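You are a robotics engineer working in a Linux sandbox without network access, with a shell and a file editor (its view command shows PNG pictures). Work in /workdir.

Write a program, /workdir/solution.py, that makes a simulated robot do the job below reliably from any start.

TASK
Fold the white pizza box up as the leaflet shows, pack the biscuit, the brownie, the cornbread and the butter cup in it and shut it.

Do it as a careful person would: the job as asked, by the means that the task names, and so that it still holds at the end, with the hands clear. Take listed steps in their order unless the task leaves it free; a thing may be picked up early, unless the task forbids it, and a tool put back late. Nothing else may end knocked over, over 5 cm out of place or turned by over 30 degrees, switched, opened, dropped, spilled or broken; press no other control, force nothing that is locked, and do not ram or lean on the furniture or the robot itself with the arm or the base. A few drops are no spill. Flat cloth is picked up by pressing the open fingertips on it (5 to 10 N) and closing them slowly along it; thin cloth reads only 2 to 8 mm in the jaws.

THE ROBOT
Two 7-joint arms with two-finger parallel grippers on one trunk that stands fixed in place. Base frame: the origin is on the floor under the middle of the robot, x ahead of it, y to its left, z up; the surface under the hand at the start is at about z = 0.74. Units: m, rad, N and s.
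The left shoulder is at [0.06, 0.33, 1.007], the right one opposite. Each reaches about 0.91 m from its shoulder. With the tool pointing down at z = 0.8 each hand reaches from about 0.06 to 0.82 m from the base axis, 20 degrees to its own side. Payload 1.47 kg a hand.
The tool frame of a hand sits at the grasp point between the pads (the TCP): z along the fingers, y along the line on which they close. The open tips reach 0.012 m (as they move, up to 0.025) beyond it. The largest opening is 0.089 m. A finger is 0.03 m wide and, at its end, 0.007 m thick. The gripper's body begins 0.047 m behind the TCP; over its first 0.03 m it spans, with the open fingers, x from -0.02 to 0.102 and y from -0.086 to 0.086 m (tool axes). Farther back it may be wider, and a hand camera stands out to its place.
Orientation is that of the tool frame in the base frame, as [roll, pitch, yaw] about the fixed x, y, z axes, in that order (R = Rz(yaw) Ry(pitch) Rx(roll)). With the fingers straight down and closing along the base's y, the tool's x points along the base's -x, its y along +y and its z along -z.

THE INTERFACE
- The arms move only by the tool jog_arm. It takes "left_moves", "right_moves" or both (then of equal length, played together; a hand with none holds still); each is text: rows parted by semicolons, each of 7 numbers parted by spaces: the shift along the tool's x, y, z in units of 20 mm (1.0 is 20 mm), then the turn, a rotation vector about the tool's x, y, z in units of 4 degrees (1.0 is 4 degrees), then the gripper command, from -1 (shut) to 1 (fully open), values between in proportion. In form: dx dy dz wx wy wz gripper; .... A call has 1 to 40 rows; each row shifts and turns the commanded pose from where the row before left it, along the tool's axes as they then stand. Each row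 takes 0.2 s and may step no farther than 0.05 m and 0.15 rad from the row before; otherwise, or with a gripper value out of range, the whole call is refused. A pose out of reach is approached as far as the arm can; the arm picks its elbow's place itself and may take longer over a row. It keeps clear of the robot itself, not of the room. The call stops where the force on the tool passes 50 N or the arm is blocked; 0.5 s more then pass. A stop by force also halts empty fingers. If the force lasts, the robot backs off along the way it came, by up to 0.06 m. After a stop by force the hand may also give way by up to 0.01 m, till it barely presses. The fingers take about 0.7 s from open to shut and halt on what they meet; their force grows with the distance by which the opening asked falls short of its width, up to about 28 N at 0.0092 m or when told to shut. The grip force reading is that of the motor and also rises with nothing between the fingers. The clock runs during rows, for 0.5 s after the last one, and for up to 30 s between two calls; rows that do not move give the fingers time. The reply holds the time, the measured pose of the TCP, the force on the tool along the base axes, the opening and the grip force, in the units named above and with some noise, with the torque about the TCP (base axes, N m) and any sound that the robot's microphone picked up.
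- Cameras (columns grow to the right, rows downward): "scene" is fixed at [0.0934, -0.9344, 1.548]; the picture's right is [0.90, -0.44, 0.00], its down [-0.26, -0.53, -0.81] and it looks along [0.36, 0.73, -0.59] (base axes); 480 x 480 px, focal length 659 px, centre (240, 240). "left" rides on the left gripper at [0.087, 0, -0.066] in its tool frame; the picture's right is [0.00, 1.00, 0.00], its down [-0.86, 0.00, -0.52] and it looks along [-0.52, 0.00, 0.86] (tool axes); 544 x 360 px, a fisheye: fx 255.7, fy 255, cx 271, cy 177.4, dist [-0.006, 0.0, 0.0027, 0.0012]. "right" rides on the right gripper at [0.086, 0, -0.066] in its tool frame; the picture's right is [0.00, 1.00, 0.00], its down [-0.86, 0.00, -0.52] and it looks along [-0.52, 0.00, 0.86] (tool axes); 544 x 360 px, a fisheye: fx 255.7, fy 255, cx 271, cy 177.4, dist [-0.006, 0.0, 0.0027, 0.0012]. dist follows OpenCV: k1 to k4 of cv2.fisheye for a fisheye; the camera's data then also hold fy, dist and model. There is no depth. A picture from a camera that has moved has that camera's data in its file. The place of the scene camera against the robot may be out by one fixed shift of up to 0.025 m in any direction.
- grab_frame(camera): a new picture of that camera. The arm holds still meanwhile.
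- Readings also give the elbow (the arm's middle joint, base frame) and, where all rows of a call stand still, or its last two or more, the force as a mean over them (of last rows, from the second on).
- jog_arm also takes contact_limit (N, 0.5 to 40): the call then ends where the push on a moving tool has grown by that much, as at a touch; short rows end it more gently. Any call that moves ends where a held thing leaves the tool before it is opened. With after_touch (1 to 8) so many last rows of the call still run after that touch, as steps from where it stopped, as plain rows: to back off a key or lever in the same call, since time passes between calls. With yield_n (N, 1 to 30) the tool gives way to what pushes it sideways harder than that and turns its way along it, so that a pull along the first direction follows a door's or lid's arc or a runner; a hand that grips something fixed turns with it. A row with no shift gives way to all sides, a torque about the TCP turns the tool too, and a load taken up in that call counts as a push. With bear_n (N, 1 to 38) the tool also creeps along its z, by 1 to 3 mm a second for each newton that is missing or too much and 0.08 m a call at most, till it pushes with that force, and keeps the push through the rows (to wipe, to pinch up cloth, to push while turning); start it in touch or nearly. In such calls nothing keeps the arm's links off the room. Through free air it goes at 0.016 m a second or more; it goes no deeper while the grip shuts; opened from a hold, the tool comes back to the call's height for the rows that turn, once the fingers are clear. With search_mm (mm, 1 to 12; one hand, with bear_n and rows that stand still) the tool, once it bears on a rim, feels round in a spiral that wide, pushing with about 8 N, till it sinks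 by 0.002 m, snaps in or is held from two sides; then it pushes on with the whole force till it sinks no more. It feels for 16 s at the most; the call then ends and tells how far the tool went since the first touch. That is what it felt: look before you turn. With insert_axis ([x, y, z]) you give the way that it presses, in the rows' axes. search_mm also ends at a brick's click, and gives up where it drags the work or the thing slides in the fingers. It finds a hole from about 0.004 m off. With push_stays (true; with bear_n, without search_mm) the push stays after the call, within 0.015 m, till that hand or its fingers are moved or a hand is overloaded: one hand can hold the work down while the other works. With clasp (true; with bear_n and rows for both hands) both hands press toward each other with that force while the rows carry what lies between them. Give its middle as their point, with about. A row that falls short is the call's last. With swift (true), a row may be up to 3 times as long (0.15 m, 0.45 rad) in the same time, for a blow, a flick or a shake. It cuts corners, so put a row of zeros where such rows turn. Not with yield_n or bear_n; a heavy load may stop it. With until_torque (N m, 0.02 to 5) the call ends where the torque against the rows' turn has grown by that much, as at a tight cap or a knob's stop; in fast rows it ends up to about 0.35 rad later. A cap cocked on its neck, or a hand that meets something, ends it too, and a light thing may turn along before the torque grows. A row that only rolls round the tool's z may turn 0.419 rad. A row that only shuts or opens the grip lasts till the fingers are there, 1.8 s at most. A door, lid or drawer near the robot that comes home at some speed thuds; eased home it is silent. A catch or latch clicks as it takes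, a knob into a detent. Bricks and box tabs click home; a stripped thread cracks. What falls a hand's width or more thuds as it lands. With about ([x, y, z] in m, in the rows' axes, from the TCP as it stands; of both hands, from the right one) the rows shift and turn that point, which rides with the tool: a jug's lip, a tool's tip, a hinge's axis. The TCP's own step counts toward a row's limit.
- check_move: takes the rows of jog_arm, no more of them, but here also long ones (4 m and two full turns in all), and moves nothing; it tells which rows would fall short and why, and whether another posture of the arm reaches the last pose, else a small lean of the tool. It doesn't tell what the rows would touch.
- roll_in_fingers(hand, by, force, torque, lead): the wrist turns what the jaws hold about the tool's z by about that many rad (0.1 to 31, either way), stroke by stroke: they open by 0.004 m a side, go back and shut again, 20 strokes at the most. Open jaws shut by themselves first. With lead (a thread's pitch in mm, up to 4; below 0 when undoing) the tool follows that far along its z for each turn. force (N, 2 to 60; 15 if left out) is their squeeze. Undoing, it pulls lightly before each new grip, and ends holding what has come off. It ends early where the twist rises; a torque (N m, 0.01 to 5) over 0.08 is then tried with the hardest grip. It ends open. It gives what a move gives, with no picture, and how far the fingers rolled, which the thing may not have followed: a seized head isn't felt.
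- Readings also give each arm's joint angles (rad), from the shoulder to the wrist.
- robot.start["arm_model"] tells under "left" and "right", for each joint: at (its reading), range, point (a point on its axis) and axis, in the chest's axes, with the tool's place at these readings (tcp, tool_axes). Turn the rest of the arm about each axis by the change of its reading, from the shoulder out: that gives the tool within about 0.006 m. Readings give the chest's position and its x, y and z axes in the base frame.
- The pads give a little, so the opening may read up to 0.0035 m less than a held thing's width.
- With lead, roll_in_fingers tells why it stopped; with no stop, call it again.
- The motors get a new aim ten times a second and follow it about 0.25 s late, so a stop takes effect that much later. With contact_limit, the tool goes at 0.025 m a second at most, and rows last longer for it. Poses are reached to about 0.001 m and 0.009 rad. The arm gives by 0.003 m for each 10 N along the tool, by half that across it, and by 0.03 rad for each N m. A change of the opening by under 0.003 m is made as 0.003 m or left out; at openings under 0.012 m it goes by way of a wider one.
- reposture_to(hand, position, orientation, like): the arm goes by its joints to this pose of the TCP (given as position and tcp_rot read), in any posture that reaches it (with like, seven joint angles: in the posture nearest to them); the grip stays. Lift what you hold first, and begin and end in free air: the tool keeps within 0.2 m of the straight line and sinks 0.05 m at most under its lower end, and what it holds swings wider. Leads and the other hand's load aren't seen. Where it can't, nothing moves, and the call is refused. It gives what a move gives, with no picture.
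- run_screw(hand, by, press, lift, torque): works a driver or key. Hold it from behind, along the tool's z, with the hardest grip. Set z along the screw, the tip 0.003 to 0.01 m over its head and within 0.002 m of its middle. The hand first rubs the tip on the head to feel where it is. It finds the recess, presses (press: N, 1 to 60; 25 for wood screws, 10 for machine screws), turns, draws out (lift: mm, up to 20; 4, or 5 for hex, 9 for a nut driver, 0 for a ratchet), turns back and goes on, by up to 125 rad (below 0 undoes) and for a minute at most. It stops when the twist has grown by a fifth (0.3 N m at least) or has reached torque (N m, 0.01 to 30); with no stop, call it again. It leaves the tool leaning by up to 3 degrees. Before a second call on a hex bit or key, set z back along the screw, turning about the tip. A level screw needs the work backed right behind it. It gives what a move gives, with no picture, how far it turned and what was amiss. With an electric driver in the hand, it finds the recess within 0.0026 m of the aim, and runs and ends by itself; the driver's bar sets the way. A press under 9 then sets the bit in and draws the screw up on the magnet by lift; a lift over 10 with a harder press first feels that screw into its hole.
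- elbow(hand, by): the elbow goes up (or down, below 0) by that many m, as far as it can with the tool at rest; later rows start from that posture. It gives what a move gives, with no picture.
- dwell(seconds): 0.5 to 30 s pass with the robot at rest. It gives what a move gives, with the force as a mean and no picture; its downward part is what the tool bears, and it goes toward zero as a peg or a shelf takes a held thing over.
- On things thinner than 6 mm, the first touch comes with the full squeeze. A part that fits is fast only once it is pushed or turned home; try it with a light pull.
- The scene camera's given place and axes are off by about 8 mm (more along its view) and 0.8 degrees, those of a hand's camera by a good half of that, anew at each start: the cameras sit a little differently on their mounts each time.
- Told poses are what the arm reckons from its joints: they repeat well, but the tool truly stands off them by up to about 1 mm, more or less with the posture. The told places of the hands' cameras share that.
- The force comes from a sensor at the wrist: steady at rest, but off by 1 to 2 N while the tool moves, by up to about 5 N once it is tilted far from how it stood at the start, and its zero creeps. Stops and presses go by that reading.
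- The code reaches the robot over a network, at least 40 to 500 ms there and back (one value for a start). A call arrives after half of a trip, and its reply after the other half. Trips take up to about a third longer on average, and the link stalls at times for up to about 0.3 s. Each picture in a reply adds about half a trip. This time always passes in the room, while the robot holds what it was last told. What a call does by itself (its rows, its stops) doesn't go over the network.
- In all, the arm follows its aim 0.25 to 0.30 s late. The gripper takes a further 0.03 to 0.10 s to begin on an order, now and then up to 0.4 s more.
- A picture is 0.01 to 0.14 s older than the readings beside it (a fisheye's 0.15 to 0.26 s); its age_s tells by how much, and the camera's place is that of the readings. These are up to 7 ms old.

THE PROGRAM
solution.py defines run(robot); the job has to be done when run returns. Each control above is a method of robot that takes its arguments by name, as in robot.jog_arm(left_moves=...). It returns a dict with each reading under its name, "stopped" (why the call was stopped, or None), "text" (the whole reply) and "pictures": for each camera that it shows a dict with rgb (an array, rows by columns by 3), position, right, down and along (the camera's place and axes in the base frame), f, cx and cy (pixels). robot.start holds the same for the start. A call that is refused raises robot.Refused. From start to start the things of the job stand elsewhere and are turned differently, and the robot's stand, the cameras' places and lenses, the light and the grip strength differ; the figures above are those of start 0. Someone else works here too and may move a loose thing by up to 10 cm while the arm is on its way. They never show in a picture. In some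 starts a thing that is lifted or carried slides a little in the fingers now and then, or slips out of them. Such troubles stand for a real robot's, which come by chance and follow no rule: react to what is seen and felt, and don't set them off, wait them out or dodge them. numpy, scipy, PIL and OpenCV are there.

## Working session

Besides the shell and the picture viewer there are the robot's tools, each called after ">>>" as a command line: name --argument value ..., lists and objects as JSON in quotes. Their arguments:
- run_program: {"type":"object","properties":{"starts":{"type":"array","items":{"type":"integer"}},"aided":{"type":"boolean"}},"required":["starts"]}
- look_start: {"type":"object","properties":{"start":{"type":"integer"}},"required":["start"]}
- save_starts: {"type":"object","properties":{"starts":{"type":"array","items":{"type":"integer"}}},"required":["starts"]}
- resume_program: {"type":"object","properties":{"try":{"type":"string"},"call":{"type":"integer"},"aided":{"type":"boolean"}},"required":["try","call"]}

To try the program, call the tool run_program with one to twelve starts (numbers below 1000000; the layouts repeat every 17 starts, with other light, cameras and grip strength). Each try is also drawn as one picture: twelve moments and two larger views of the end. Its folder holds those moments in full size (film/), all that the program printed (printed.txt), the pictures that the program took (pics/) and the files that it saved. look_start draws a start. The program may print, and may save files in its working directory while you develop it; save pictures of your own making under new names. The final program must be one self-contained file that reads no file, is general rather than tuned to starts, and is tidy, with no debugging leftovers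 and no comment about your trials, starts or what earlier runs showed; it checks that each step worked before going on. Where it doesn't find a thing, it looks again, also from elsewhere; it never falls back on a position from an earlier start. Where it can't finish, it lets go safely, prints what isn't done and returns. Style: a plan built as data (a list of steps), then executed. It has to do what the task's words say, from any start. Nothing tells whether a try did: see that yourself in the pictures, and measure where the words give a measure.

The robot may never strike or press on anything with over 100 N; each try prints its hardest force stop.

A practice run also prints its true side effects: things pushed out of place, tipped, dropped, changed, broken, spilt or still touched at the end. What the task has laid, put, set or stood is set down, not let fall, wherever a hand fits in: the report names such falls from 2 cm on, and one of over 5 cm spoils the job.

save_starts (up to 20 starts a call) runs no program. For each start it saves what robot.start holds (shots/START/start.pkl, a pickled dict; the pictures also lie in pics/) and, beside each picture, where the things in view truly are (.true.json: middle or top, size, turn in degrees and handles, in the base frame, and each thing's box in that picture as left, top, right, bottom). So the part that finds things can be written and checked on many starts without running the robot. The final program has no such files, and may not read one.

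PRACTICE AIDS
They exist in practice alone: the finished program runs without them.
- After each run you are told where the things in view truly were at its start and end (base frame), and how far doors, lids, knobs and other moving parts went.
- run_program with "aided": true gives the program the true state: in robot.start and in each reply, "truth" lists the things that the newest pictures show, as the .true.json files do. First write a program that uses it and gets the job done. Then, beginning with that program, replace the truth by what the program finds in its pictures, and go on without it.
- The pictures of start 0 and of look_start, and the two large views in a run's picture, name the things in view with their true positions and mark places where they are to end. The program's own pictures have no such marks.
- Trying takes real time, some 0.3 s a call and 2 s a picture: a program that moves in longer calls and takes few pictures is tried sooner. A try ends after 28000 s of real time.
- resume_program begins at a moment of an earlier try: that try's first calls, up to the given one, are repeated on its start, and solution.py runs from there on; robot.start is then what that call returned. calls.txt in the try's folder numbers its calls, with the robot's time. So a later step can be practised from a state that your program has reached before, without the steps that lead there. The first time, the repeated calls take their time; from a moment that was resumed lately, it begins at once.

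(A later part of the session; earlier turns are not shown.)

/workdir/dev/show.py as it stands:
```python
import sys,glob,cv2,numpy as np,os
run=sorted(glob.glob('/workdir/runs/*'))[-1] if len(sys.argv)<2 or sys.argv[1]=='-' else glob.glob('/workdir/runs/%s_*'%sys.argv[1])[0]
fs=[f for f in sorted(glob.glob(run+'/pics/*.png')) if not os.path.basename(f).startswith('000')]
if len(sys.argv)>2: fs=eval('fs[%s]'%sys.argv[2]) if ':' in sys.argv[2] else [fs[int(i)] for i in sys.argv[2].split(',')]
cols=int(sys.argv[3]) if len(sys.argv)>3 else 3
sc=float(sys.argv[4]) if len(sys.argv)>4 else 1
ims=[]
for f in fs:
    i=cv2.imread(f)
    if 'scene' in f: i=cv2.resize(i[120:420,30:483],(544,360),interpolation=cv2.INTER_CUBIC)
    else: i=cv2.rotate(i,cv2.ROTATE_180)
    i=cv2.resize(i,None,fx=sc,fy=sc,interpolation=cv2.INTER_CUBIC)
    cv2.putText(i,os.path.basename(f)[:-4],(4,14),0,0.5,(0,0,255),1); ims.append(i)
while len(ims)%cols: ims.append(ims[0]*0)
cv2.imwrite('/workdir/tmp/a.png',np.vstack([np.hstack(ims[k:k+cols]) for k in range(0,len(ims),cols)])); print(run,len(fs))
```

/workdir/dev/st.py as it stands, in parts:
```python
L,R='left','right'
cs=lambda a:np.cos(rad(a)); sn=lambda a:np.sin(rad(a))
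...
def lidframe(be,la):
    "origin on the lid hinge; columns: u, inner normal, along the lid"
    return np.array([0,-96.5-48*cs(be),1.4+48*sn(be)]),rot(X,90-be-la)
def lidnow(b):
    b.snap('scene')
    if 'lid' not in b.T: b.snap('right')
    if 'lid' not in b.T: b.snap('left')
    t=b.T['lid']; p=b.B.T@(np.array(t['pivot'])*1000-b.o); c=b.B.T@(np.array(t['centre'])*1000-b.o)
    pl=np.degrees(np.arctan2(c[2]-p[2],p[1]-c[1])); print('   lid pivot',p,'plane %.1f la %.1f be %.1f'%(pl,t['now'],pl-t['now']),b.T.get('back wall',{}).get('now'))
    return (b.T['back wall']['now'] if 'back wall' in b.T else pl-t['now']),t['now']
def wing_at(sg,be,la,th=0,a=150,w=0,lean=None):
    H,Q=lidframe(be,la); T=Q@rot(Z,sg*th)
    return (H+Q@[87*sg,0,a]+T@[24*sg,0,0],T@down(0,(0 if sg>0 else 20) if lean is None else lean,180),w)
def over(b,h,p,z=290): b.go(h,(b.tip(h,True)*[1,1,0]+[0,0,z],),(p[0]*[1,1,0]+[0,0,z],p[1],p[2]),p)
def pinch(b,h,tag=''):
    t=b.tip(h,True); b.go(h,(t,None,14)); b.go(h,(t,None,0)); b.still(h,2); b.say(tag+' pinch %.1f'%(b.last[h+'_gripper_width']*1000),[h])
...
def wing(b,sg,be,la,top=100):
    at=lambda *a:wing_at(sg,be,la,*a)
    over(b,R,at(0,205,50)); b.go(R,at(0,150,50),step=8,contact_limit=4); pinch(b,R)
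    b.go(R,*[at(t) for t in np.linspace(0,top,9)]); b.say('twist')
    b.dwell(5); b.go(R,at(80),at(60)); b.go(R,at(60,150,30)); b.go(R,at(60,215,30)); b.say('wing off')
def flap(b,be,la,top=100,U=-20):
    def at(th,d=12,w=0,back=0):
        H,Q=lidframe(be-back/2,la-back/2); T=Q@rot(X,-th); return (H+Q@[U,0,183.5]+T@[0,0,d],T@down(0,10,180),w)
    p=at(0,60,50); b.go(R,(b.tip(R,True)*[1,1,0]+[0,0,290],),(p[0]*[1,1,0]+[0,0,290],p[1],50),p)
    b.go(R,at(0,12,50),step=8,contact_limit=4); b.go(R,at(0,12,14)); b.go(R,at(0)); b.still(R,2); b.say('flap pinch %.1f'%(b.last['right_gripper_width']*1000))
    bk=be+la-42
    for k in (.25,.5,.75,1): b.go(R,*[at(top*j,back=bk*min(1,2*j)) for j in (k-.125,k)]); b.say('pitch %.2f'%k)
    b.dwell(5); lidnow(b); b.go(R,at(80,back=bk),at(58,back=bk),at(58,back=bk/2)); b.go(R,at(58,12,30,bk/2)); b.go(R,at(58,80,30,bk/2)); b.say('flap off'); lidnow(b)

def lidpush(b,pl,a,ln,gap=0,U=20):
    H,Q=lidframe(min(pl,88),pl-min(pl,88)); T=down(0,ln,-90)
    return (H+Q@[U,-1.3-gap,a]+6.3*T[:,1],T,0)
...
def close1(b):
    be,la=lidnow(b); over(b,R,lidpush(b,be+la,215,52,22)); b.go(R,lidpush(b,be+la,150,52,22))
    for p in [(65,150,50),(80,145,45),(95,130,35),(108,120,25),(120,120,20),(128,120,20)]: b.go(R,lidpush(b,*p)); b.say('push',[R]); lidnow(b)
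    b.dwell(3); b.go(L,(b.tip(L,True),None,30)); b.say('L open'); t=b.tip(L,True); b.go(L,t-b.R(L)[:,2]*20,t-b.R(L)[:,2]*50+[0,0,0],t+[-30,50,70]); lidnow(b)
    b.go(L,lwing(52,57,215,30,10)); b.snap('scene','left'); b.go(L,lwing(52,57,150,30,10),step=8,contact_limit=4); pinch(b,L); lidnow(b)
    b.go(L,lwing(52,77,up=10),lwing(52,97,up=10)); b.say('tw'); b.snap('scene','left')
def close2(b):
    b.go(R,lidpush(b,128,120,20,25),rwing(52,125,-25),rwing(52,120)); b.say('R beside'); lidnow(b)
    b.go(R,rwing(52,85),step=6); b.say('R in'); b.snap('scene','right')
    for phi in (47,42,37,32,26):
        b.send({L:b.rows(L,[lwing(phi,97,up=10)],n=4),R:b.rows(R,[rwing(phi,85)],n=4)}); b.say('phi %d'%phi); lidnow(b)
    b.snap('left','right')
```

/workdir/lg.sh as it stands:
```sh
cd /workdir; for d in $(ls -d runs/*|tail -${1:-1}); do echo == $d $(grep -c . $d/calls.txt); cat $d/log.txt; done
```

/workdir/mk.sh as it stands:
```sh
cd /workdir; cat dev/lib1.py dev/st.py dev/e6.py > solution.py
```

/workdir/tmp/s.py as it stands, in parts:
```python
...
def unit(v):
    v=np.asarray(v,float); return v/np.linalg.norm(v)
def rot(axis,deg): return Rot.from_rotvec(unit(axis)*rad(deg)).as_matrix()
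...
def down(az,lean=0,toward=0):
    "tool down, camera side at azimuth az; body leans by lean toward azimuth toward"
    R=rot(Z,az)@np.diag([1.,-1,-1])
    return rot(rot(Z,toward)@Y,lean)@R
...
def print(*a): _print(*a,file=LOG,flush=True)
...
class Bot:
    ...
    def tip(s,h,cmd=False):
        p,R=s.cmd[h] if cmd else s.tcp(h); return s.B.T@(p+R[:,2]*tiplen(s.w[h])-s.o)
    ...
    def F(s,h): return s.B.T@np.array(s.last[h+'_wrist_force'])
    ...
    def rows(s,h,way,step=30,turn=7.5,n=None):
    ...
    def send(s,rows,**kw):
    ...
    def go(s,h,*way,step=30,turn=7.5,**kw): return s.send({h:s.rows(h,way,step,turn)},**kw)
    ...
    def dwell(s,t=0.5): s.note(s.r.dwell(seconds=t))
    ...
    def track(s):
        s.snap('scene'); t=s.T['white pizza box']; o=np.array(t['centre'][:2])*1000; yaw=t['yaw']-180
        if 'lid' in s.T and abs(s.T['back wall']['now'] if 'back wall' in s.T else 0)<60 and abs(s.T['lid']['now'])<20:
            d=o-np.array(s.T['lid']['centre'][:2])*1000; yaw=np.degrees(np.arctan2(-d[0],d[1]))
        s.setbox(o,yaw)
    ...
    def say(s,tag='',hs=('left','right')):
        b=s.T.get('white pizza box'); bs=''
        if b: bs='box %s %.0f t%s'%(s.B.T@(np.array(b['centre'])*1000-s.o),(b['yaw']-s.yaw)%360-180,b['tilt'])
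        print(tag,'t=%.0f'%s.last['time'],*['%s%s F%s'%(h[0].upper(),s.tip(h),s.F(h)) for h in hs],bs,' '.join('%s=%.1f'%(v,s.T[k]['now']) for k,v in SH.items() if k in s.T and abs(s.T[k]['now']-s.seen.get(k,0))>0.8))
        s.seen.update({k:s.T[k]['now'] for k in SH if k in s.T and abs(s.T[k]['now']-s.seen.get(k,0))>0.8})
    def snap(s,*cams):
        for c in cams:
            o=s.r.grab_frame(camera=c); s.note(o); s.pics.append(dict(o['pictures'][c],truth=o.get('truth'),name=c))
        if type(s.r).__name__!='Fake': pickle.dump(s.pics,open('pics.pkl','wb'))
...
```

>>> resume_program --try "036_start0" --call 129 --aided true

```text
start 0: the program ran to its end; ended at 326 s after 30 calls; force stops 0; side effects: pie box front is still touched; pie box inner is still touched; picture: runs/040_start0/film.png
truly, at the start (base frame, m): white pizza box middle [0.528, -0.017, 0.741], turned 177.0 degrees; biscuit middle [0.417, 0.245, 0.752], turned -11.0 degrees; white pizza box inside top [0.528, -0.019, 0.743], turned 177.0 degrees; brownie middle [0.585, 0.233, 0.751], turned 6.0 degrees; cornbread middle [0.771, 0.185, 0.752], turned 85.0 degrees; butter cup middle [0.681, 0.189, 0.75], turned 15.0 degrees; white pizza box right back ear middle [0.407, -0.132, 0.741], turned to 0.0 degrees (shut 90.0, open 0.0); white pizza box back wall middle [0.522, -0.138, 0.741], turned to -0.0 degrees (shut 90.0, open 0.0); white pizza box right side middle [0.413, -0.012, 0.741], turned to 0.0 degrees (shut 90.0, open 0.0); white pizza box right lid wing middle [0.411, -0.252, 0.741], turned to 0.0 degrees (shut 90.0, open 0.0); white pizza box lid middle [0.517, -0.253, 0.741], turned to 0.0 degrees (shut 90.0, open 0.0); white pizza box left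 back ear middle [0.638, -0.143, 0.741], turned to 0.0 degrees (shut 90.0, open 0.0); white pizza box left side middle [0.644, -0.023, 0.741], turned to 0.0 degrees (shut 90.0, open 0.0); white pizza box right front ear middle [0.419, 0.11, 0.741], turned to -0.0 degrees (shut 90.0, open 0.0); white pizza box left lid wing middle [0.622, -0.262, 0.741], turned to 0.0 degrees (shut 90.0, open 0.0); white pizza box front wall middle [0.534, 0.103, 0.741], turned to -0.0 degrees (shut 90.0, open 0.0)
truly, at the end (base frame, m): white pizza box middle [0.53, 0.032, 0.742], turned 178.0 degrees; biscuit middle [0.417, 0.245, 0.752], turned -11.0 degrees; white pizza box inside top [0.529, 0.03, 0.743], turned 178.0 degrees; brownie middle [0.585, 0.233, 0.751], turned 6.0 degrees; cornbread middle [0.771, 0.185, 0.752], turned 85.0 degrees; butter cup middle [0.681, 0.189, 0.75], turned 15.0 degrees; white pizza box wall top middle [0.533, 0.125, 0.79], turned to 81.6 degrees (shut 90.0, open 0.0); white pizza box inner wall middle [0.533, 0.122, 0.767], turned to 98.9 degrees (shut 90.0, open 0.0); white pizza box front wall middle [0.533, 0.129, 0.766], turned to 89.8 degrees (shut 90.0, open 0.0); white pizza box left front ear middle [0.595, 0.123, 0.766], turned to 89.6 degrees (shut 90.0, open 0.0); white pizza box right side middle [0.438, 0.035, 0.766], turned to 90.0 degrees (shut 90.0, open 0.0); white pizza box left side middle [0.621, 0.029, 0.766], turned to 88.9 degrees (shut 90.0, open 0.0); white pizza box right lid wing middle [0.425, -0.169, 0.837], turned to 56.6 degrees (shut 90.0, open 0.0); white pizza box lid flap middle [0.519, -0.269, 0.886], turned to 0.0 degrees (shut 90.0, open 0.0); white pizza box right back ear middle [0.462, -0.058, 0.766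], turned to 91.0 degrees (shut 90.0, open 0.0); white pizza box left back ear middle [0.591, -0.064, 0.766], turned to 89.0 degrees (shut 90.0, open 0.0)
truly, parts that move: white pizza box right back ear turns from 90 (shut) to 0 (open) degrees: 0 at the start, 0 to 91 on the way, 91 at the end; white pizza box back wall turns from 90 (shut) to 0 (open) degrees: -0 at the start, -0 to 90.5 on the way, 90.5 at the end; white pizza box right side turns from 90 (shut) to 0 (open) degrees: 0 at the start, 0 to 90 on the way, 90 at the end; white pizza box right lid wing turns from 90 (shut) to 0 (open) degrees: 0 at the start, 0 to 99 on the way, 56.6 at the end; white pizza box lid turns from 90 (shut) to 0 (open) degrees: 0 at the start, -1.3 to 13.3 on the way, 1.1 at the end; white pizza box left back ear turns from 90 (shut) to 0 (open) degrees: 0 at the start, 0 to 89 on the way, 89 at the end; white pizza box left side turns from 90 (shut) to 0 (open) degrees: 0 at the start, 0 to 88.9 on the way, 88.9 at the end; white pizza box right front ear turns from 90 (shut) to 0 (open) degrees: -0 at the start, -0 to 90 on the way, 89.6 at the end
```

```bash
cd /workdir; sh lg.sh 1 | cut -c1-230; python3 dev/show.py - -12: 4 .7
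```

```text
== runs/040_start0 159
under t=287 L[ 0.9 96.9 18.1] F[-1.5 -0.3  3.7] R[-111.6 -259.3   67.2] F[-0.1 -0.5 -0.1] box [ 0.9  2.  21. ] 0 t11 rs=90.0 ls=88.8 rfe=89.6 lfe=89.6 fw=89.6 wt=81.5 iw=99.0 lid=-1.3
untilt t=289 L[ 1.1 93.5 17.8] F[-1.5  0.6  6.5] R[-111.2 -260.1   67. ] F[ 0.1 -0.5 -0.9] box [3.  0.1 2. ] 0 t0 lid=6.9
 pinch 3.1 t=295 R[-111.4 -244.1  131.2] F[-1.1 -2.3  0. ] box [3.  0.1 4. ] 0 t1 fw=90.5 lid=8.5 rw=1.1
   lid pivot [   4.2 -135.9   33. ] plane 41.9 la 8.5 be 33.4 None
lead t=297 L[ 1.3 93.7 17.5] F[-0.8  0.7  6. ] R[-111.5 -207.3  164.5] F[-0.7 -1.2 -1. ] box [3.  0.1 4. ] 0 t1 lid=12.1
   lid pivot [   4.  -129.9   41. ] plane 58.4 la 12.1 be 46.3 None
lead t=299 L[ 1.2 93.8 17.7] F[1.3 0.1 4. ] R[-111.9 -144.8  192.3] F[-1.3 -0.6 -0.6] box [3.  0.1 3. ] 0 t1 lid=10.8
   lid pivot [   4.4 -114.9   50. ] plane 78.6 la 10.8 be 67.8 None
lead t=301 L[ 1.2 94.2 17.8] F[0.7 0.8 4.2] R[-111.8  -69.6  196.7] F[-1.7 -1.7 -0.4] box [3.  1.1 3. ] 1 t1 bw=90.5 lid=9.2
   lid pivot [  3.6 -94.9  53. ] plane 100.7 la 9.2 be 91.5 90.5
twisted t=320 L[-0.1 92.  17.5] F[-1.6 -1.3  4.6] R[ -83.5 -181.5  182.1] F[ 0.4  0.8 -1. ] box [ 0. -1.  3.] 0 t1 rbe=91.0 lid=3.5 rw=99.0
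off t=325 L[ 0.2 93.4 17.1] F[-1.8  0.   4.8] R[-100.5 -218.7  236. ] F[ 0.2 -0.1  0.1] box [1. 0. 2.] 0 t0 lbe=89.0 rw=56.6
EXC KeyError('lid') [('run', 156), ('main', 320), ('lidup', 283), ('lidnow', 266)]
/workdir/runs/040_start0 11
```

```bash
cd /workdir; tail -9 runs/040_start0/calls.txt; python3 - <<'E'
s=open('dev/st.py').read()
i=s.index('def lidnow'); j=s.index('def wing_at')
s=s[:i]+'''def lidnow(b):
    for c in ('scene','right','left'):
        b.snap(c); W=[b.T[k] for k in ('right lid wing','left lid wing') if k in b.T]
        if W: break
    t=W[0]; p=b.B.T@(np.array(t['pivot'])*1000-b.o); e=unit(b.B.T@np.array(t['axis'])); e*=np.sign(e@(p-[0,-96.5,0]))
    H=p-91.75*e; pl=np.degrees(np.arctan2(e[2],-e[1]))%360; be=np.degrees(np.arctan2(H[2]-1.4,-96.5-H[1])); print('   lid u %.1f plane %.1f be %.1f'%(p[0]-87*np.sign(p[0]),pl,be))
    return be,pl-be
'''+s[j:]
s=s.replace("    bk=be+la-42\n","    bk=0\n")
s=s.replace("over(b,R,lidpush(b,be+la,215,52,22)); b.go(R,lidpush(b,be+la,150,52,22))","over(b,R,lidpush(b,be+la,215,55,22)); b.go(R,lidpush(b,be+la,160,55,22))").replace("for p in [(65,150,50),","for p in [(50,158,55),(65,150,50),")
open('dev/st.py','w').write(s)
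E
cat > dev/e6.py <<'E'
def main(b):
    b.w[L]=0; b.track(); be,la=lidnow(b); wing(b,1,be,la); flap(b,*lidnow(b))
    b.go(L,([0,93,18],None,30)); b.go(L,([-55,93,18],down(0,20,180))); pinch(b,L); b.track(); close1(b); close2(b)
E
sh mk.sh
```

```text
151 322.0 s jog_arm
152 323.4 s jog_arm
153 324.7 s jog_arm
154 324.9 s grab_frame
155 325.1 s grab_frame
156 325.4 s grab_frame
157 325.6 s grab_frame
158 325.9 s grab_frame
159 326.2 s grab_frame
```

>>> resume_program --try "040_start0" --call 153 --aided true

```text
start 0: the program ran to its end; ended at 435 s after 83 calls; force stops 0; side effects: pie box lid is still touched; picture: runs/041_start0/film.png
truly, at the start (base frame, m): white pizza box middle [0.528, -0.017, 0.741], turned 177.0 degrees; biscuit middle [0.417, 0.245, 0.752], turned -11.0 degrees; white pizza box inside top [0.528, -0.019, 0.743], turned 177.0 degrees; brownie middle [0.585, 0.233, 0.751], turned 6.0 degrees; cornbread middle [0.771, 0.185, 0.752], turned 85.0 degrees; butter cup middle [0.681, 0.189, 0.75], turned 15.0 degrees; white pizza box right back ear middle [0.407, -0.132, 0.741], turned to 0.0 degrees (shut 90.0, open 0.0); white pizza box back wall middle [0.522, -0.138, 0.741], turned to -0.0 degrees (shut 90.0, open 0.0); white pizza box right side middle [0.413, -0.012, 0.741], turned to 0.0 degrees (shut 90.0, open 0.0); white pizza box right lid wing middle [0.411, -0.252, 0.741], turned to 0.0 degrees (shut 90.0, open 0.0); white pizza box lid middle [0.517, -0.253, 0.741], turned to 0.0 degrees (shut 90.0, open 0.0); white pizza box left back ear middle [0.638, -0.143, 0.741], turned to 0.0 degrees (shut 90.0, open 0.0); white pizza box left side middle [0.644, -0.023, 0.741], turned to 0.0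 degrees (shut 90.0, open 0.0); white pizza box right front ear middle [0.419, 0.11, 0.741], turned to -0.0 degrees (shut 90.0, open 0.0); white pizza box left lid wing middle [0.622, -0.262, 0.741], turned to 0.0 degrees (shut 90.0, open 0.0); white pizza box front wall middle [0.534, 0.103, 0.741], turned to -0.0 degrees (shut 90.0, open 0.0)
truly, at the end (base frame, m): white pizza box middle [0.469, 0.112, 0.741], turned -134.0 degrees; biscuit middle [0.417, 0.245, 0.752], turned -11.0 degrees; white pizza box inside top [0.47, 0.11, 0.743], turned -134.0 degrees; brownie middle [0.585, 0.233, 0.751], turned 6.0 degrees; cornbread middle [0.771, 0.185, 0.752], turned 85.0 degrees; butter cup middle [0.681, 0.189, 0.75], turned 15.0 degrees; white pizza box left lid wing middle [0.619, 0.102, 0.878], turned to 53.2 degrees (shut 90.0, open 0.0); white pizza box lid middle [0.561, 0.022, 0.874], turned to 26.5 degrees (shut 90.0, open 0.0); white pizza box left back ear middle [0.582, 0.092, 0.766], turned to 88.9 degrees (shut 90.0, open 0.0); white pizza box wall top middle [0.402, 0.177, 0.79], turned to 82.1 degrees (shut 90.0, open 0.0); white pizza box right side middle [0.405, 0.046, 0.766], turned to 89.9 degrees (shut 90.0, open 0.0); white pizza box inner wall middle [0.405, 0.174, 0.767], turned to 96.9 degrees (shut 90.0, open 0.0); white pizza box back wall middle [0.547, 0.035, 0.762], turned to 58.9 degrees (shut 90.0, open 0.0); white pizza box front wall middle [0.4, 0.179, 0.766], turned to 89.5 degrees (shut 90.0, open 0.0); white pizza box left side middle [0.534, 0.177, 0.766], turned to 88.8 degrees (shut 90.0, open 0.0); white pizza box right back ear middle [0.49, 0.0, 0.766], turned to 90.8 degrees (shut 90.0, open 0.0)
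truly, parts that move: white pizza box right back ear turns from 90 (shut) to 0 (open) degrees: 0 at the start, 0 to 91 on the way, 90.8 at the end; white pizza box back wall turns from 90 (shut) to 0 (open) degrees: -0 at the start, -0 to 90.5 on the way, 58.9 at the end; white pizza box right side turns from 90 (shut) to 0 (open) degrees: 0 at the start, 0 to 90 on the way, 89.9 at the end; white pizza box right lid wing turns from 90 (shut) to 0 (open) degrees: 0 at the start, 0 to 99 on the way, 54.4 at the end; white pizza box lid turns from 90 (shut) to 0 (open) degrees: 0 at the start, -1.3 to 45.8 on the way, 26.5 at the end; white pizza box left back ear turns from 90 (shut) to 0 (open) degrees: 0 at the start, 0 to 90.1 on the way, 88.9 at the end; white pizza box left side turns from 90 (shut) to 0 (open) degrees: 0 at the start, 0 to 88.9 on the way, 88.8 at the end; white pizza box right front ear turns from 90 (shut) to 0 (open) degrees: -0 at the start, -0 to 90 on the way, 89.6 at the end
```

```bash
cd /workdir; sh lg.sh 1 | cut -c1-230; python3 dev/show.py - -12: 4 .7
```

```text
== runs/041_start0 236
   lid u 0.3 plane 35.3 be 36.5
 pinch 2.8 t=336 R[ 111.  -256.4  115.7] F[ 0.5 -2.1  1.2] box [-0.  1.  1.] 0 t0 rs=90.0 ls=88.9 rfe=89.6 lfe=89.6 fw=89.9 wt=81.6 iw=98.9 lid=-1.0
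twist t=340 L[-0.2 94.1 16.4] F[-0.6  0.8  3.9] R[  82.8 -243.   134.8] F[ 0.5 -1.8  1.1] box [-0.  1.  1.] 0 t0 lw=99.3 fl=-3.6
wing off t=350 L[-0.4 93.2 16.1] F[-1.   0.2  2.7] R[  99.1 -297.7  169.3] F[-0.1 -0.  -0.4] box [0. 0. 2.] 0 t0 lw=56.8 fl=-1.4
   lid u 0.4 plane 34.8 be 35.8
flap pinch 2.8 t=360 L[-0.4 93.3 15.8] F[ 0.6 -0.5  1.4] R[ -19.6 -295.3  139.7] F[ 0.3  0.  -0.2] box [0. 0. 2.] 0 t0 rw=56.5 fl=-0.0
pitch 0.25 t=362 L[-0.5 93.3 15.9] F[-0.7 -0.9  1.7] R[ -20.2 -291.8  143.3] F[-0.3 -0.4  0.6] box [0. 0. 2.] 0 t0 lid=0.5 fl=24.1
pitch 0.50 t=363 L[ 0.  93.7 15.7] F[ 0.4 -0.1  3.2] R[ -19.2 -286.7  145.4] F[-0.4 -0.8  1.3] box [0. 0. 2.] 0 t0 fl=48.8
pitch 0.75 t=365 L[-0.4 94.  15.9] F[-0.6  0.5  1.7] R[ -20.1 -281.8  144.5] F[ 0.1 -2.2  2.3] box [-0.  1.  2.] 0 t0 fl=74.2
pitch 1.00 t=366 L[-0.2 94.2 15.8] F[-0.5  1.5  1.5] R[ -19.8 -276.6  142.5] F[-0.1 -2.6  2.9] box [-0.  1.  2.] 0 t0 fl=99.4
   lid u -0.7 plane 34.8 be 35.4
flap off t=377 L[-0.3 93.7 15.7] F[-0.7  0.1  1.2] R[ -20.5 -282.   212.8] F[ 0.1  0.3 -0.3] box [0. 0. 2.] 0 t0 lid=-0.9 fl=57.3
   lid u 0.3 plane 34.0 be 36.3
 pinch 9.5 t=384 L[-55.6  93.   16.4] F[ 0.3 -1.6 -0.6] box [0. 0. 2.] 0 t0 
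   lid u -0.1 plane 34.0 be 34.7
push t=391 R[  19.3 -232.2  151.2] F[ 0.2 -0.5 -0.3] box [0. 0. 2.] -0 t0 lid=0.4
   lid u 0.0 plane 51.1 be 51.3
push t=393 R[  19.8 -184.4  174. ] F[ 0.  -0.1 -0.5] box [0. 0. 2.] -0 t0 lid=2.5
   lid u 0.1 plane 66.5 be 63.3
push t=394 R[  19.2 -135.3  185.1] F[ 0.5 -0.6 -0.5] box [0. 0. 2.] -0 t0 lid=4.4
   lid u -0.1 plane 81.4 be 77.1
push t=395 R[ 19.6 -93.  173.5] F[ 0.1 -0.5 -0.2] box [0. 0. 2.] -0 t0 bw=88.9 lid=6.2
   lid u -0.1 plane 95.1 be 88.0
push t=398 R[ 18.8 -66.6 160.1] F[ 0.2 -1.2  0.4] box [0. 0. 2.] -0 t0 lid=17.1
   lid u 0.2 plane 108.1 be 90.1
push t=399 R[ 18.2 -44.4 150. ] F[ 0.4 -1.2  0.3] box [0. 0. 2.] -0 t0 lid=28.9
   lid u 0.6 plane 119.4 be 90.7
push t=400 R[ 18.1 -30.3 141.4] F[ 0.1 -0.3  0.7] box [0. 0. 2.] -0 t0 lid=37.1
   lid u 0.3 plane 127.7 be 89.4
L open t=405 L[-55.4  93.   16.2] F[ 0.4 -1.6 -0.5] R[ 18.2 -30.6 141.5] F[0.2 0.2 0.7] box [-0.  1.  1.] -0 t0 iw=96.9
   lid u 0.3 plane 126.9 be 91.8
 pinch 0.0 t=417 L[-99.2  10.7 154. ] F[-0.6 -0.8 -1.8] box [  9.8 -24.7   1. ] 16 t0 lbe=90.1 bw=90.5 lid=45.8 rw=54.4 lw=53.2
   lid u 21.5 plane 135.2 be 47.4
tw t=419 L[-85.1  14.1 150.2] F[-4.5  2.1 -1.9] R[ 20.  -31.7 142.8] F[ 2.6 -2.1  2.4] box [ 14.8 -22.5   1. ] 15 t0 fl=58.7
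R beside t=422 L[-83.5  13.5 151.3] F[-0.9 -0.5 -1.8] R[132.7   4.4 125.7] F[0.8 0.5 0.8] box [32.4 18.1  2. ] 27 t0 bw=87.6 lid=36.2 fl=57.3
   lid u 62.1 plane 121.2 be 75.7
R in t=424 L[-83.5  13.4 151.3] F[-0.9 -0.5 -1.9] R[ 98.1   4.9 124.6] F[ 0.3  0.  -0.2] box [-59.5  74.1   1. ] 46 t0 rbe=90.8 lbe=88.9 bw=57.1 lid=26.4
phi 47 t=426 L[-84.1  21.1 141.3] F[-1.  -0.3 -2.2] R[ 97.8  11.1 115.9] F[ 0.2 -0.2  0.2] box [-60.5  75.    1. ] 46 t0 
   lid u 61.6 plane 86.1 be 120.6
phi 42 t=428 L[-84.5  29.4 130.4] F[-0.9 -0.5 -2.2] R[ 97.6  17.6 105.7] F[0.1 0.1 0.1] box [-60.5  76.    1. ] 47 t0 bw=58.2
   lid u 61.5 plane 86.1 be 122.0
phi 37 t=430 L[-84.2  36.4 119. ] F[-1.3 -0.8 -2.3] R[97.8 22.6 96. ] F[ 0.  -0.3 -0.1] box [-61.6  77.    1. ] 47 t0 
   lid u 61.5 plane 86.7 be 123.2
phi 32 t=432 L[-84.4  42.  106.9] F[-1.4 -0.9 -2.6] R[98.3 26.6 85.1] F[ 0.  -0.1 -0.1] box [-61.6  77.    1. ] 47 t0 
   lid u 61.5 plane 86.7 be 123.2
phi 26 t=434 L[-85.   47.2  92.5] F[-1.8 -1.4 -2.6] R[98.  29.9 73.4] F[-0.1 -0.2  0.3] box [-62.6  78.    1. ] 48 t0 
   lid u 4.2 plane 86.7 be 165.3
/workdir/runs/041_start0 12
```

```bash
cd /workdir; python3 dev/show.py - -16:-10 3 .9
```

```text
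/workdir/runs/041_start0 6
```

View /workdir/tmp/a.png

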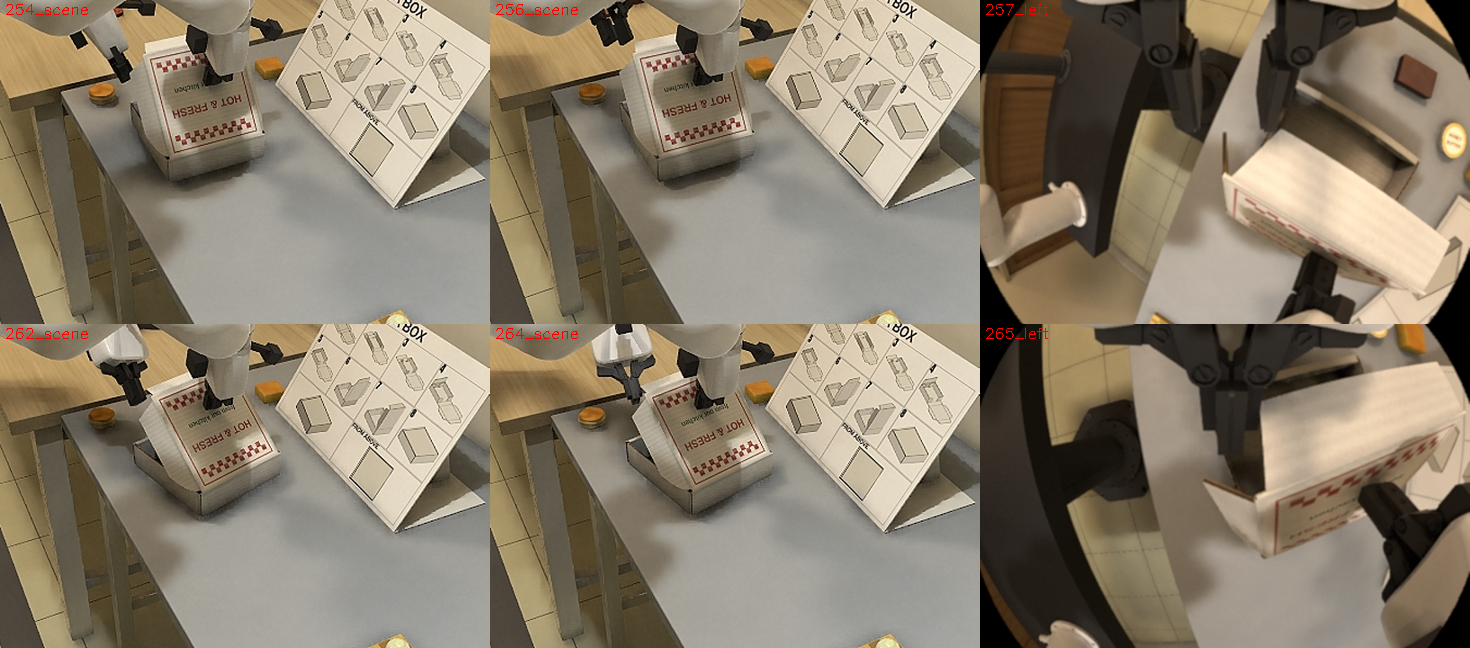

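```bash
cd /workdir; grep -n " 38[3-5]\.. s" runs/041_start0/calls.txt; python3 - <<'E'
s=open('dev/st.py').read()
i=s.index('def lidpush')
s=s[:i]+'''def lidat(pl): return lidframe(min(pl,89),pl-min(pl,89))
def rcorner(pl,a,ln,u=115,psi=0,gap=0,w=80):
    H,Q=lidat(pl); T=Q@rot(Z,psi)@rot(X,pl-90+ln)@down(90)
    return (H+Q@[u-w*cs(psi),-1.3-gap,a]+T@[-15,w/2,0],T,w)
def lwing(pl,u,d=26,a=135):
    H,Q=lidat(pl); T=rot(X,-30)@down(0,20,180)
    return (H+Q@[-u,d,a]-15*T[:,0],T,0)
def close1(b):
    be,la=lidnow(b); over(b,R,rcorner(be+la,215,45,gap=28)); b.go(R,rcorner(be+la,160,45,gap=28)); b.say('under'); b.snap('scene')
    for p in [(50,160,45),(65,155,45),(80,145,40),(95,135,35),(108,135,25),(120,135,20,112,10),(128,135,15,110,20)]: b.go(R,rcorner(*p)); b.say('push',[R])
    b.dwell(3); b.go(L,(b.tip(L,True),None,30)); b.say('L open'); t=b.tip(L,True); b.go(L,t-b.R(L)[:,2]*20,t-b.R(L)[:,2]*50,(t+[-70,10,70],None,0)); lidnow(b)
    b.go(L,lwing(128,125),lwing(128,110)); b.snap('scene','left')
def both(b,l,r,n): b.send({L:b.rows(L,l,n=n),R:b.rows(R,r,n=n)})
def close2(b):
    for u in (100,92,85.5): both(b,[lwing(128,u)],[rcorner(128,135,15,u,20)],3); b.say('in %d'%u)
    b.snap('scene','left')
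    for pl in (133,138,143,150,160):
        both(b,[lwing(pl,85.5)],[rcorner(pl,135,12,85.5,20)],4); b.say('pl %d'%pl); lidnow(b)
    both(b,[lwing(pl,100)],[rcorner(pl,135,12,100,20)],4); b.say('out'); lidnow(b); b.go(R,rcorner(pl,135,12,100,20,gap=15),step=4); b.dwell(3); b.say('lift'); lidnow(b)
    b.snap('left','right')
'''
open('dev/st.py','w').write(s)
E
cat > dev/e6.py <<'E'
def main(b):
    b.w[L]=0; b.track(); close1(b); close2(b)
E
sh mk.sh
```

```text
186:186 383.7 s jog_arm
187:187 383.9 s grab_frame
188:188 384.1 s grab_frame
```

>>> resume_program --try "041_start0" --call 186 --aided true

```text
start 0: the program ran to its end; ended at 432 s after 42 calls; force stops 0; side effects: pie box lid is still touched; pie box flap is still touched; pie box left dust is still touched; picture: runs/042_start0/film.png
truly, at the start (base frame, m): white pizza box middle [0.528, -0.017, 0.741], turned 177.0 degrees; biscuit middle [0.417, 0.245, 0.752], turned -11.0 degrees; white pizza box inside top [0.528, -0.019, 0.743], turned 177.0 degrees; brownie middle [0.585, 0.233, 0.751], turned 6.0 degrees; cornbread middle [0.771, 0.185, 0.752], turned 85.0 degrees; butter cup middle [0.681, 0.189, 0.75], turned 15.0 degrees; white pizza box right back ear middle [0.407, -0.132, 0.741], turned to 0.0 degrees (shut 90.0, open 0.0); white pizza box back wall middle [0.522, -0.138, 0.741], turned to -0.0 degrees (shut 90.0, open 0.0); white pizza box right side middle [0.413, -0.012, 0.741], turned to 0.0 degrees (shut 90.0, open 0.0); white pizza box right lid wing middle [0.411, -0.252, 0.741], turned to 0.0 degrees (shut 90.0, open 0.0); white pizza box lid middle [0.517, -0.253, 0.741], turned to 0.0 degrees (shut 90.0, open 0.0); white pizza box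 left back ear middle [0.638, -0.143, 0.741], turned to 0.0 degrees (shut 90.0, open 0.0); white pizza box left side middle [0.644, -0.023, 0.741], turned to 0.0 degrees (shut 90.0, open 0.0); white pizza box right front ear middle [0.419, 0.11, 0.741], turned to -0.0 degrees (shut 90.0, open 0.0); white pizza box left lid wing middle [0.622, -0.262, 0.741], turned to 0.0 degrees (shut 90.0, open 0.0); white pizza box front wall middle [0.534, 0.103, 0.741], turned to -0.0 degrees (shut 90.0, open 0.0)
truly, at the end (base frame, m): white pizza box middle [0.527, 0.086, 0.741], turned -169.0 degrees; biscuit middle [0.417, 0.245, 0.752], turned -11.0 degrees; white pizza box inside top [0.527, 0.084, 0.743], turned -169.0 degrees; brownie middle [0.585, 0.233, 0.751], turned 6.0 degrees; cornbread middle [0.771, 0.185, 0.752], turned 85.0 degrees; butter cup middle [0.681, 0.189, 0.75], turned 15.0 degrees; white pizza box left lid wing middle [0.626, 0.084, 0.849], turned to 60.1 degrees (shut 90.0, open 0.0); white pizza box right lid wing middle [0.442, 0.05, 0.847], turned to 80.4 degrees (shut 90.0, open 0.0); white pizza box lid middle [0.534, 0.052, 0.857], turned to 41.7 degrees (shut 90.0, open 0.0); white pizza box right side middle [0.437, 0.068, 0.766], turned to 88.6 degrees (shut 90.0, open 0.0); white pizza box left back ear middle [0.608, 0.007, 0.766], turned to 91.5 degrees (shut 90.0, open 0.0); white pizza box left side middle [0.617, 0.103, 0.766], turned to 88.7 degrees (shut 90.0, open 0.0); white pizza box back wall middle [0.545, -0.009, 0.766], turned to 90.6 degrees (shut 90.0, open 0.0); white pizza box lid flap middle [0.519, 0.128, 0.914], turned to 81.0 degrees (shut 90.0, open 0.0); white pizza box right back ear middle [0.481, -0.017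, 0.766], turned to 91.7 degrees (shut 90.0, open 0.0); white pizza box wall top middle [0.509, 0.177, 0.79], turned to 82.1 degrees (shut 90.0, open 0.0)
truly, parts that move: white pizza box right back ear turns from 90 (shut) to 0 (open) degrees: 0 at the start, 0 to 92.4 on the way, 91.7 at the end; white pizza box back wall turns from 90 (shut) to 0 (open) degrees: -0 at the start, -0 to 90.6 on the way, 90.6 at the end; white pizza box right side turns from 90 (shut) to 0 (open) degrees: 0 at the start, 0 to 90 on the way, 88.6 at the end; white pizza box right lid wing turns from 90 (shut) to 0 (open) degrees: 0 at the start, 0 to 102.7 on the way, 80.4 at the end; white pizza box lid turns from 90 (shut) to 0 (open) degrees: 0 at the start, -1.1 to 42.1 on the way, 41.7 at the end; white pizza box left back ear turns from 90 (shut) to 0 (open) degrees: 0 at the start, 0 to 91.9 on the way, 91.5 at the end; white pizza box left side turns from 90 (shut) to 0 (open) degrees: 0 at the start, 0 to 88.9 on the way, 88.7 at the end; white pizza box right front ear turns from 90 (shut) to 0 (open) degrees: -0 at the start, -0 to -0 on the way, -0 at the end
```

```bash
cd /workdir; sh lg.sh 1 | cut -c1-230; python3 dev/show.py - -12: 4 .7
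```

```text
== runs/042_start0 228
   lid u -0.1 plane 34.0 be 34.7
under t=390 L[-55.4  92.9  16.5] F[ 0.2 -1.5 -0.5] R[  74.6 -296.3   82.6] F[ 0.2 -1.1  0.4] box [0. 0. 2.] -0 t0 rs=89.9 ls=88.9 lfe=89.6 rbe=90.9 fw=89.6 wt=82.1 iw=98.4 lid=-1.1 lw=56.7 fl=57.2
push t=392 R[  75.1 -242.2  149.5] F[ 0.4 -0.2 -0.1] box [0. 0. 2.] -0 t0 lid=0.3
push t=393 R[  75.2 -194.3  174.2] F[ 0.5 -0.4  0. ] box [0. 0. 2.] -0 t0 lid=2.3
push t=395 R[  75.4 -142.5  181.6] F[ 0.1 -0.5 -0.2] box [0. 0. 2.] -0 t0 lbe=88.9 lid=4.2
push t=396 R[ 74.8 -99.6 175.5] F[ 0.4 -0.5  0. ] box [0. 0. 2.] -0 t0 bw=89.0 lid=6.1
push t=397 R[ 75.5 -71.  172.7] F[ 0.  -1.1  0.3] box [0. 0. 2.] -0 t0 lbe=90.1 bw=90.5 lid=16.4
push t=398 R[ 74.8 -39.4 158.6] F[ 0.2 -0.7  0.4] box [1. 0. 2.] -0 t0 lid=28.6
push t=399 R[ 75.9 -18.5 145.1] F[-0.1 -0.8  0.5] box [1. 0. 2.] -0 t0 lid=36.6 rw=56.5
L open t=404 L[-55.4  92.4  16.3] F[ 0.2 -1.6 -0.7] R[ 75.8 -18.8 144.5] F[-0.1 -0.4  0.7] box [-0.  1.  1.] -0 t0 iw=97.0
   lid u 0.3 plane 126.4 be 92.6
in 100 t=410 L[-114.9    3.8  134.9] F[-2.2 -1.  -2.2] R[ 66.7 -18.8 145.1] F[ 2.2 -1.1  1.9] box [0.7 9.  2. ] 4 t0 lid=32.9 rw=69.9 lw=60.6
in 92 t=411 L[-107.1    3.7  134.5] F[-3.1 -0.8 -2.6] R[ 59.3 -19.7 145.5] F[ 3.5 -1.5  2. ] box [-3.3  8.9  2. ] 5 t0 rw=87.8 lw=65.8
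in 85 t=412 L[-101.     3.8  134.8] F[-4.3 -0.8 -1. ] R[ 54.3 -19.9 145. ] F[ 4.9 -0.8  1.1] box [-6.3  9.8  1. ] 5 t0 rw=102.1 lw=70.4
pl 133 t=414 L[-101.2   11.5  125.8] F[-3.2 -1.5 -2.3] R[ 52.9 -10.7 138.1] F[ 3.2 -1.   1.9] box [-6.3  9.8  2. ] 6 t0 lid=37.7 lw=71.9
   lid u -1.8 plane 128.1 be 92.5
pl 138 t=416 L[-100.8   17.1  116. ] F[-3.5 -1.6 -0.1] R[ 52.8  -4.6 130.8] F[ 3.1 -2.7  4.7] box [-5.3  9.8  1. ] 6 t0 lid=41.7
   lid u -1.0 plane 132.1 be 92.6
pl 143 t=418 L[-100.7   23.5  105.9] F[-2.6 -1.7 -0.6] R[ 53.4   2.1 126.9] F[ 2.7 -4.1 12.8] box [-3.6 17.9  1. ] 6 t0 rw=99.0
   lid u 0.8 plane 132.1 be 101.1
pl 150 t=420 L[-100.    29.8   90.1] F[-0.9 -0.9 -2.1] R[ 53.6   8.9 118.2] F[-0.2 -8.3 22.2] box [-3.  28.9  1. ] 9 t0 rw=83.5
   lid u 3.5 plane 132.0 be 110.2
pl 160 t=422 L[-100.5   36.4   68. ] F[-0.9 -0.2  2.8] R[ 56.3  16.4 101.8] F[  0.3 -11.9  27.4] box [-0.6 47.   1. ] 9 t0 rs=88.7 rbe=92.4 lbe=91.8 rw=82.4 fl=78.4
   lid u 5.9 plane 132.4 be 126.2
out t=425 L[-114.2   36.4   67.1] F[0.2 0.5 1.3] R[64.5 18.7 84.6] F[ 0.1 -2.7  6. ] box [-1.8 54.   1. ] 13 t0 rw=80.9 lw=73.6 fl=85.2
   lid u 7.9 plane 131.5 be 128.3
   !! ['stopped in row 4 (right hand): the held thing left the tool; the commanded pose is now the measured one']
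lift t=431 L[-115.    36.3   67.8] F[-0.9  0.3  0. ] R[63.7 13.8 95.6] F[ 1.4 -2.5  2.1] box [-3.8 53.9  1. ] 13 t0 lw=60.2 fl=81.0
   lid u 5.9 plane 131.5 be 127.6
/workdir/runs/042_start0 12
```

```bash
cd /workdir; python3 - <<'E'
s=open('dev/st.py').read()
i=s.index('def close2')
s=s[:i]+'''def close2(b):
    for k in (.25,.5,.75,1): both(b,[lwing(128,108-28*k,19+4*k)],[rcorner(128,135,15,110-34*k,28)],3); b.say('in %.2f w%.1f'%(k,b.last['right_gripper_width']*1000))
    b.snap('scene','left','right')
    for pl in (133,138,143,150):
        both(b,[lwing(pl,80,23)],[rcorner(pl,135,12,76,28)],4); b.say('pl %d'%pl); lidnow(b)
        if b.F(R)[2]>9: raise RuntimeError('jam')
    pl=160; both(b,[lwing(pl,100)],[rcorner(pl,135,12,100,15)],6); b.dwell(3); b.say('out'); lidnow(b); b.go(R,rcorner(pl,135,12,100,15,gap=15),step=4); b.dwell(3); b.say('lift'); lidnow(b)
    b.snap('left','right')
'''
s=s.replace('gap=0,w=80):','gap=0,w=85):').replace('(120,135,20,112,10),(128,135,15,110,20)','(120,135,20,112,14),(128,135,15,110,28)').replace('lwing(128,125),lwing(128,110)','lwing(128,125),lwing(128,108,19)')
open('dev/st.py','w').write(s)
E
sh mk.sh
```

```text
(no output)
```

>>> resume_program --try "041_start0" --call 186 --aided true

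```text
start 0: the program ran to its end; ended at 435 s after 43 calls; force stops 0; side effects: none; picture: runs/043_start0/film.png
truly, at the start (base frame, m): white pizza box middle [0.528, -0.017, 0.741], turned 177.0 degrees; biscuit middle [0.417, 0.245, 0.752], turned -11.0 degrees; white pizza box inside top [0.528, -0.019, 0.743], turned 177.0 degrees; brownie middle [0.585, 0.233, 0.751], turned 6.0 degrees; cornbread middle [0.771, 0.185, 0.752], turned 85.0 degrees; butter cup middle [0.681, 0.189, 0.75], turned 15.0 degrees; white pizza box right back ear middle [0.407, -0.132, 0.741], turned to 0.0 degrees (shut 90.0, open 0.0); white pizza box back wall middle [0.522, -0.138, 0.741], turned to -0.0 degrees (shut 90.0, open 0.0); white pizza box right side middle [0.413, -0.012, 0.741], turned to 0.0 degrees (shut 90.0, open 0.0); white pizza box right lid wing middle [0.411, -0.252, 0.741], turned to 0.0 degrees (shut 90.0, open 0.0); white pizza box lid middle [0.517, -0.253, 0.741], turned to 0.0 degrees (shut 90.0, open 0.0); white pizza box left back ear middle [0.638, -0.143, 0.741], turned to 0.0 degrees (shut 90.0, open 0.0); white pizza box left side middle [0.644, -0.023, 0.741], turned to 0.0 degrees (shut 90.0, open 0.0); white pizza box right front ear middle [0.419, 0.11, 0.741], turned to -0.0 degrees (shut 90.0, open 0.0); white pizza box left lid wing middle [0.622, -0.262, 0.741], turned to 0.0 degrees (shut 90.0, open 0.0); white pizza box front wall middle [0.534, 0.103, 0.741], turned to -0.0 degrees (shut 90.0, open 0.0)
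truly, at the end (base frame, m): biscuit middle [0.417, 0.245, 0.752], turned -11.0 degrees; brownie middle [0.585, 0.233, 0.751], turned 6.0 degrees; cornbread middle [0.771, 0.185, 0.752], turned 85.0 degrees; butter cup middle [0.681, 0.189, 0.75], turned 15.0 degrees; white pizza box left lid wing middle [0.623, 0.035, 0.808], turned to 86.9 degrees (shut 90.0, open 0.0); white pizza box right lid wing middle [0.447, 0.049, 0.808], turned to 87.3 degrees (shut 90.0, open 0.0); white pizza box lid middle [0.534, 0.032, 0.824], turned to 67.1 degrees (shut 90.0, open 0.0); white pizza box right side middle [0.444, 0.051, 0.766], turned to 89.4 degrees (shut 90.0, open 0.0); white pizza box left side middle [0.627, 0.036, 0.766], turned to 88.9 degrees (shut 90.0, open 0.0); white pizza box lid flap middle [0.542, 0.132, 0.848], turned to 57.2 degrees (shut 90.0, open 0.0); white pizza box right front ear middle [0.48, 0.142, 0.766], turned to 89.6 degrees (shut 90.0, open 0.0); white pizza box wall top middle [0.543, 0.137, 0.79], turned to 82.1 degrees (shut 90.0, open 0.0); white pizza box inner wall middle [0.542, 0.133, 0.767], turned to 96.9 degrees (shut 90.0, open 0.0); white pizza box front wall middle [0.543, 0.14, 0.766], turned to 89.5 degrees (shut 90.0, open 0.0); white pizza box back wall middle [0.527, -0.053, 0.766], turned to 90.5 degrees (shut 90.0, open 0.0); leaflet middle [0.842, -0.081, 0.873], turned -92.0 degrees
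truly, parts that move: white pizza box right back ear turns from 90 (shut) to 0 (open) degrees: 0 at the start, 0 to 90.9 on the way, 90.9 at the end; white pizza box back wall turns from 90 (shut) to 0 (open) degrees: -0 at the start, -0 to 90.5 on the way, 90.5 at the end; white pizza box right side turns from 90 (shut) to 0 (open) degrees: 0 at the start, 0 to 89.9 on the way, 89.4 at the end; white pizza box right lid wing turns from 90 (shut) to 0 (open) degrees: 0 at the start, 0 to 103.4 on the way, 87.3 at the end; white pizza box lid turns from 90 (shut) to 0 (open) degrees: 0 at the start, -1.1 to 67.1 on the way, 67.1 at the end; white pizza box left back ear turns from 90 (shut) to 0 (open) degrees: 0 at the start, 0 to 90.1 on the way, 90 at the end; white pizza box left side turns from 90 (shut) to 0 (open) degrees: 0 at the start, 0 to 88.9 on the way, 88.9 at the end; white pizza box right front ear turns from 90 (shut) to 0 (open) degrees: -0 at the start, -0 to 89.6 on the way, 89.6 at the end
```

```bash
cd /workdir; sh lg.sh 1 | tail -n +10| cut -c1-230; python3 dev/show.py - -12: 4 .7
```

```text
push t=399 R[ 77.  -13.  140.6] F[ 0.1 -0.9  0.4] box [0. 0. 2.] -0 t0 lid=36.9
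L open t=404 L[-55.3  92.5  16. ] F[ 0.3 -1.6 -0.6] R[ 76.9 -13.5 140.5] F[ 0.2 -0.5  0.5] box [0. 0. 1.] -0 t0 iw=96.9
   lid u 0.3 plane 126.4 be 92.6
in 0.25 w85.7 t=410 L[-116.1   -1.   138.7] F[-2.  -1.2 -1.1] R[ 69.4 -13.6 140. ] F[ 2.7 -0.6  0.3] box [-3.3  7.9  2. ] -0 t0 lid=33.8 rw=67.4 lw=58.8
in 0.50 w86.5 t=411 L[-110.    -0.3  137.3] F[-4.6  0.1 -1. ] R[ 61.6 -14.5 140.6] F[ 4.9 -1.5  1.3] box [-5.3  7.8  2. ] -1 t1 rw=86.9 lw=65.2
in 0.75 w87.6 t=412 L[-104.7    2.1  136.1] F[-6.6  1.8 -2.1] R[ 54.9 -16.4 141.2] F[ 6.6 -3.6  0.7] box [-0.1  3.   5. ] -3 t2 lid=35.3 rw=98.2 lw=79.1
in 1.00 w87.1 t=414 L[-98.9   1.2 134.7] F[-8.2 -0.7 -2.8] R[ 47.1 -15.8 141.3] F[ 8.4 -1.3  1.4] box [5.  0.2 7. ] -2 t3 lid=36.7 rw=103.3 lw=99.0
pl 133 t=416 L[-98.    8.8 126.4] F[-7.  -1.3 -2.3] R[ 46.1  -7.5 133.5] F[ 7.  -0.7  1.3] box [4.9 4.2 5. ] -2 t2 lid=40.9 lw=101.1
   lid u -1.8 plane 131.3 be 91.7
pl 138 t=418 L[-96.2  15.2 118.3] F[-4.6 -1.5 -0.5] R[ 43.9   0.1 122.3] F[ 4.4 -0.6  0.1] box [5.8 6.2 2. ] -1 t1 lid=44.9 lw=111.4
   lid u 3.7 plane 135.4 be 99.9
pl 143 t=420 L[-95.3  21.4 108.1] F[-3.6 -1.3 -0.9] R[ 42.5   6.8 112.8] F[ 4.5 -0.7  0.9] box [5.8 7.2 2. ] -1 t0 lid=49.8 rw=92.1 lw=114.4
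   lid u 5.5 plane 140.3 be 99.7
pl 150 t=422 L[-95.5  28.2  92.6] F[-3.8 -1.  -1. ] R[41.9 13.7 97.9] F[ 3.1 -0.7  0.5] box [6.8 6.2 2. ] -1 t0 lid=57.3 rw=90.2
   lid u 6.3 plane 147.8 be 99.8
   !! ['stopped in row 1 (right hand): the held thing left the tool; the commanded pose is now the measured one']
out t=428 L[-114.4   35.9   66.9] F[ 0.1 -1.6 -1.3] R[59.4 17.7 84. ] F[ 0.1 -0.2  0.2] box [ 5.6 12.2  1. ] -3 t0 lid=67.1 rw=87.3 lw=86.9
   lid u 5.8 plane 157.6 be 108.6
lift t=434 L[-114.4   35.9   66.9] F[ 0.2 -1.7 -1.2] R[59.2 13.3 97.8] F[ 0.  -0.2 -0.3] box [ 5.6 12.2  2. ] -3 t0 
   lid u 5.8 plane 157.6 be 108.6
/workdir/runs/043_start0 12
```

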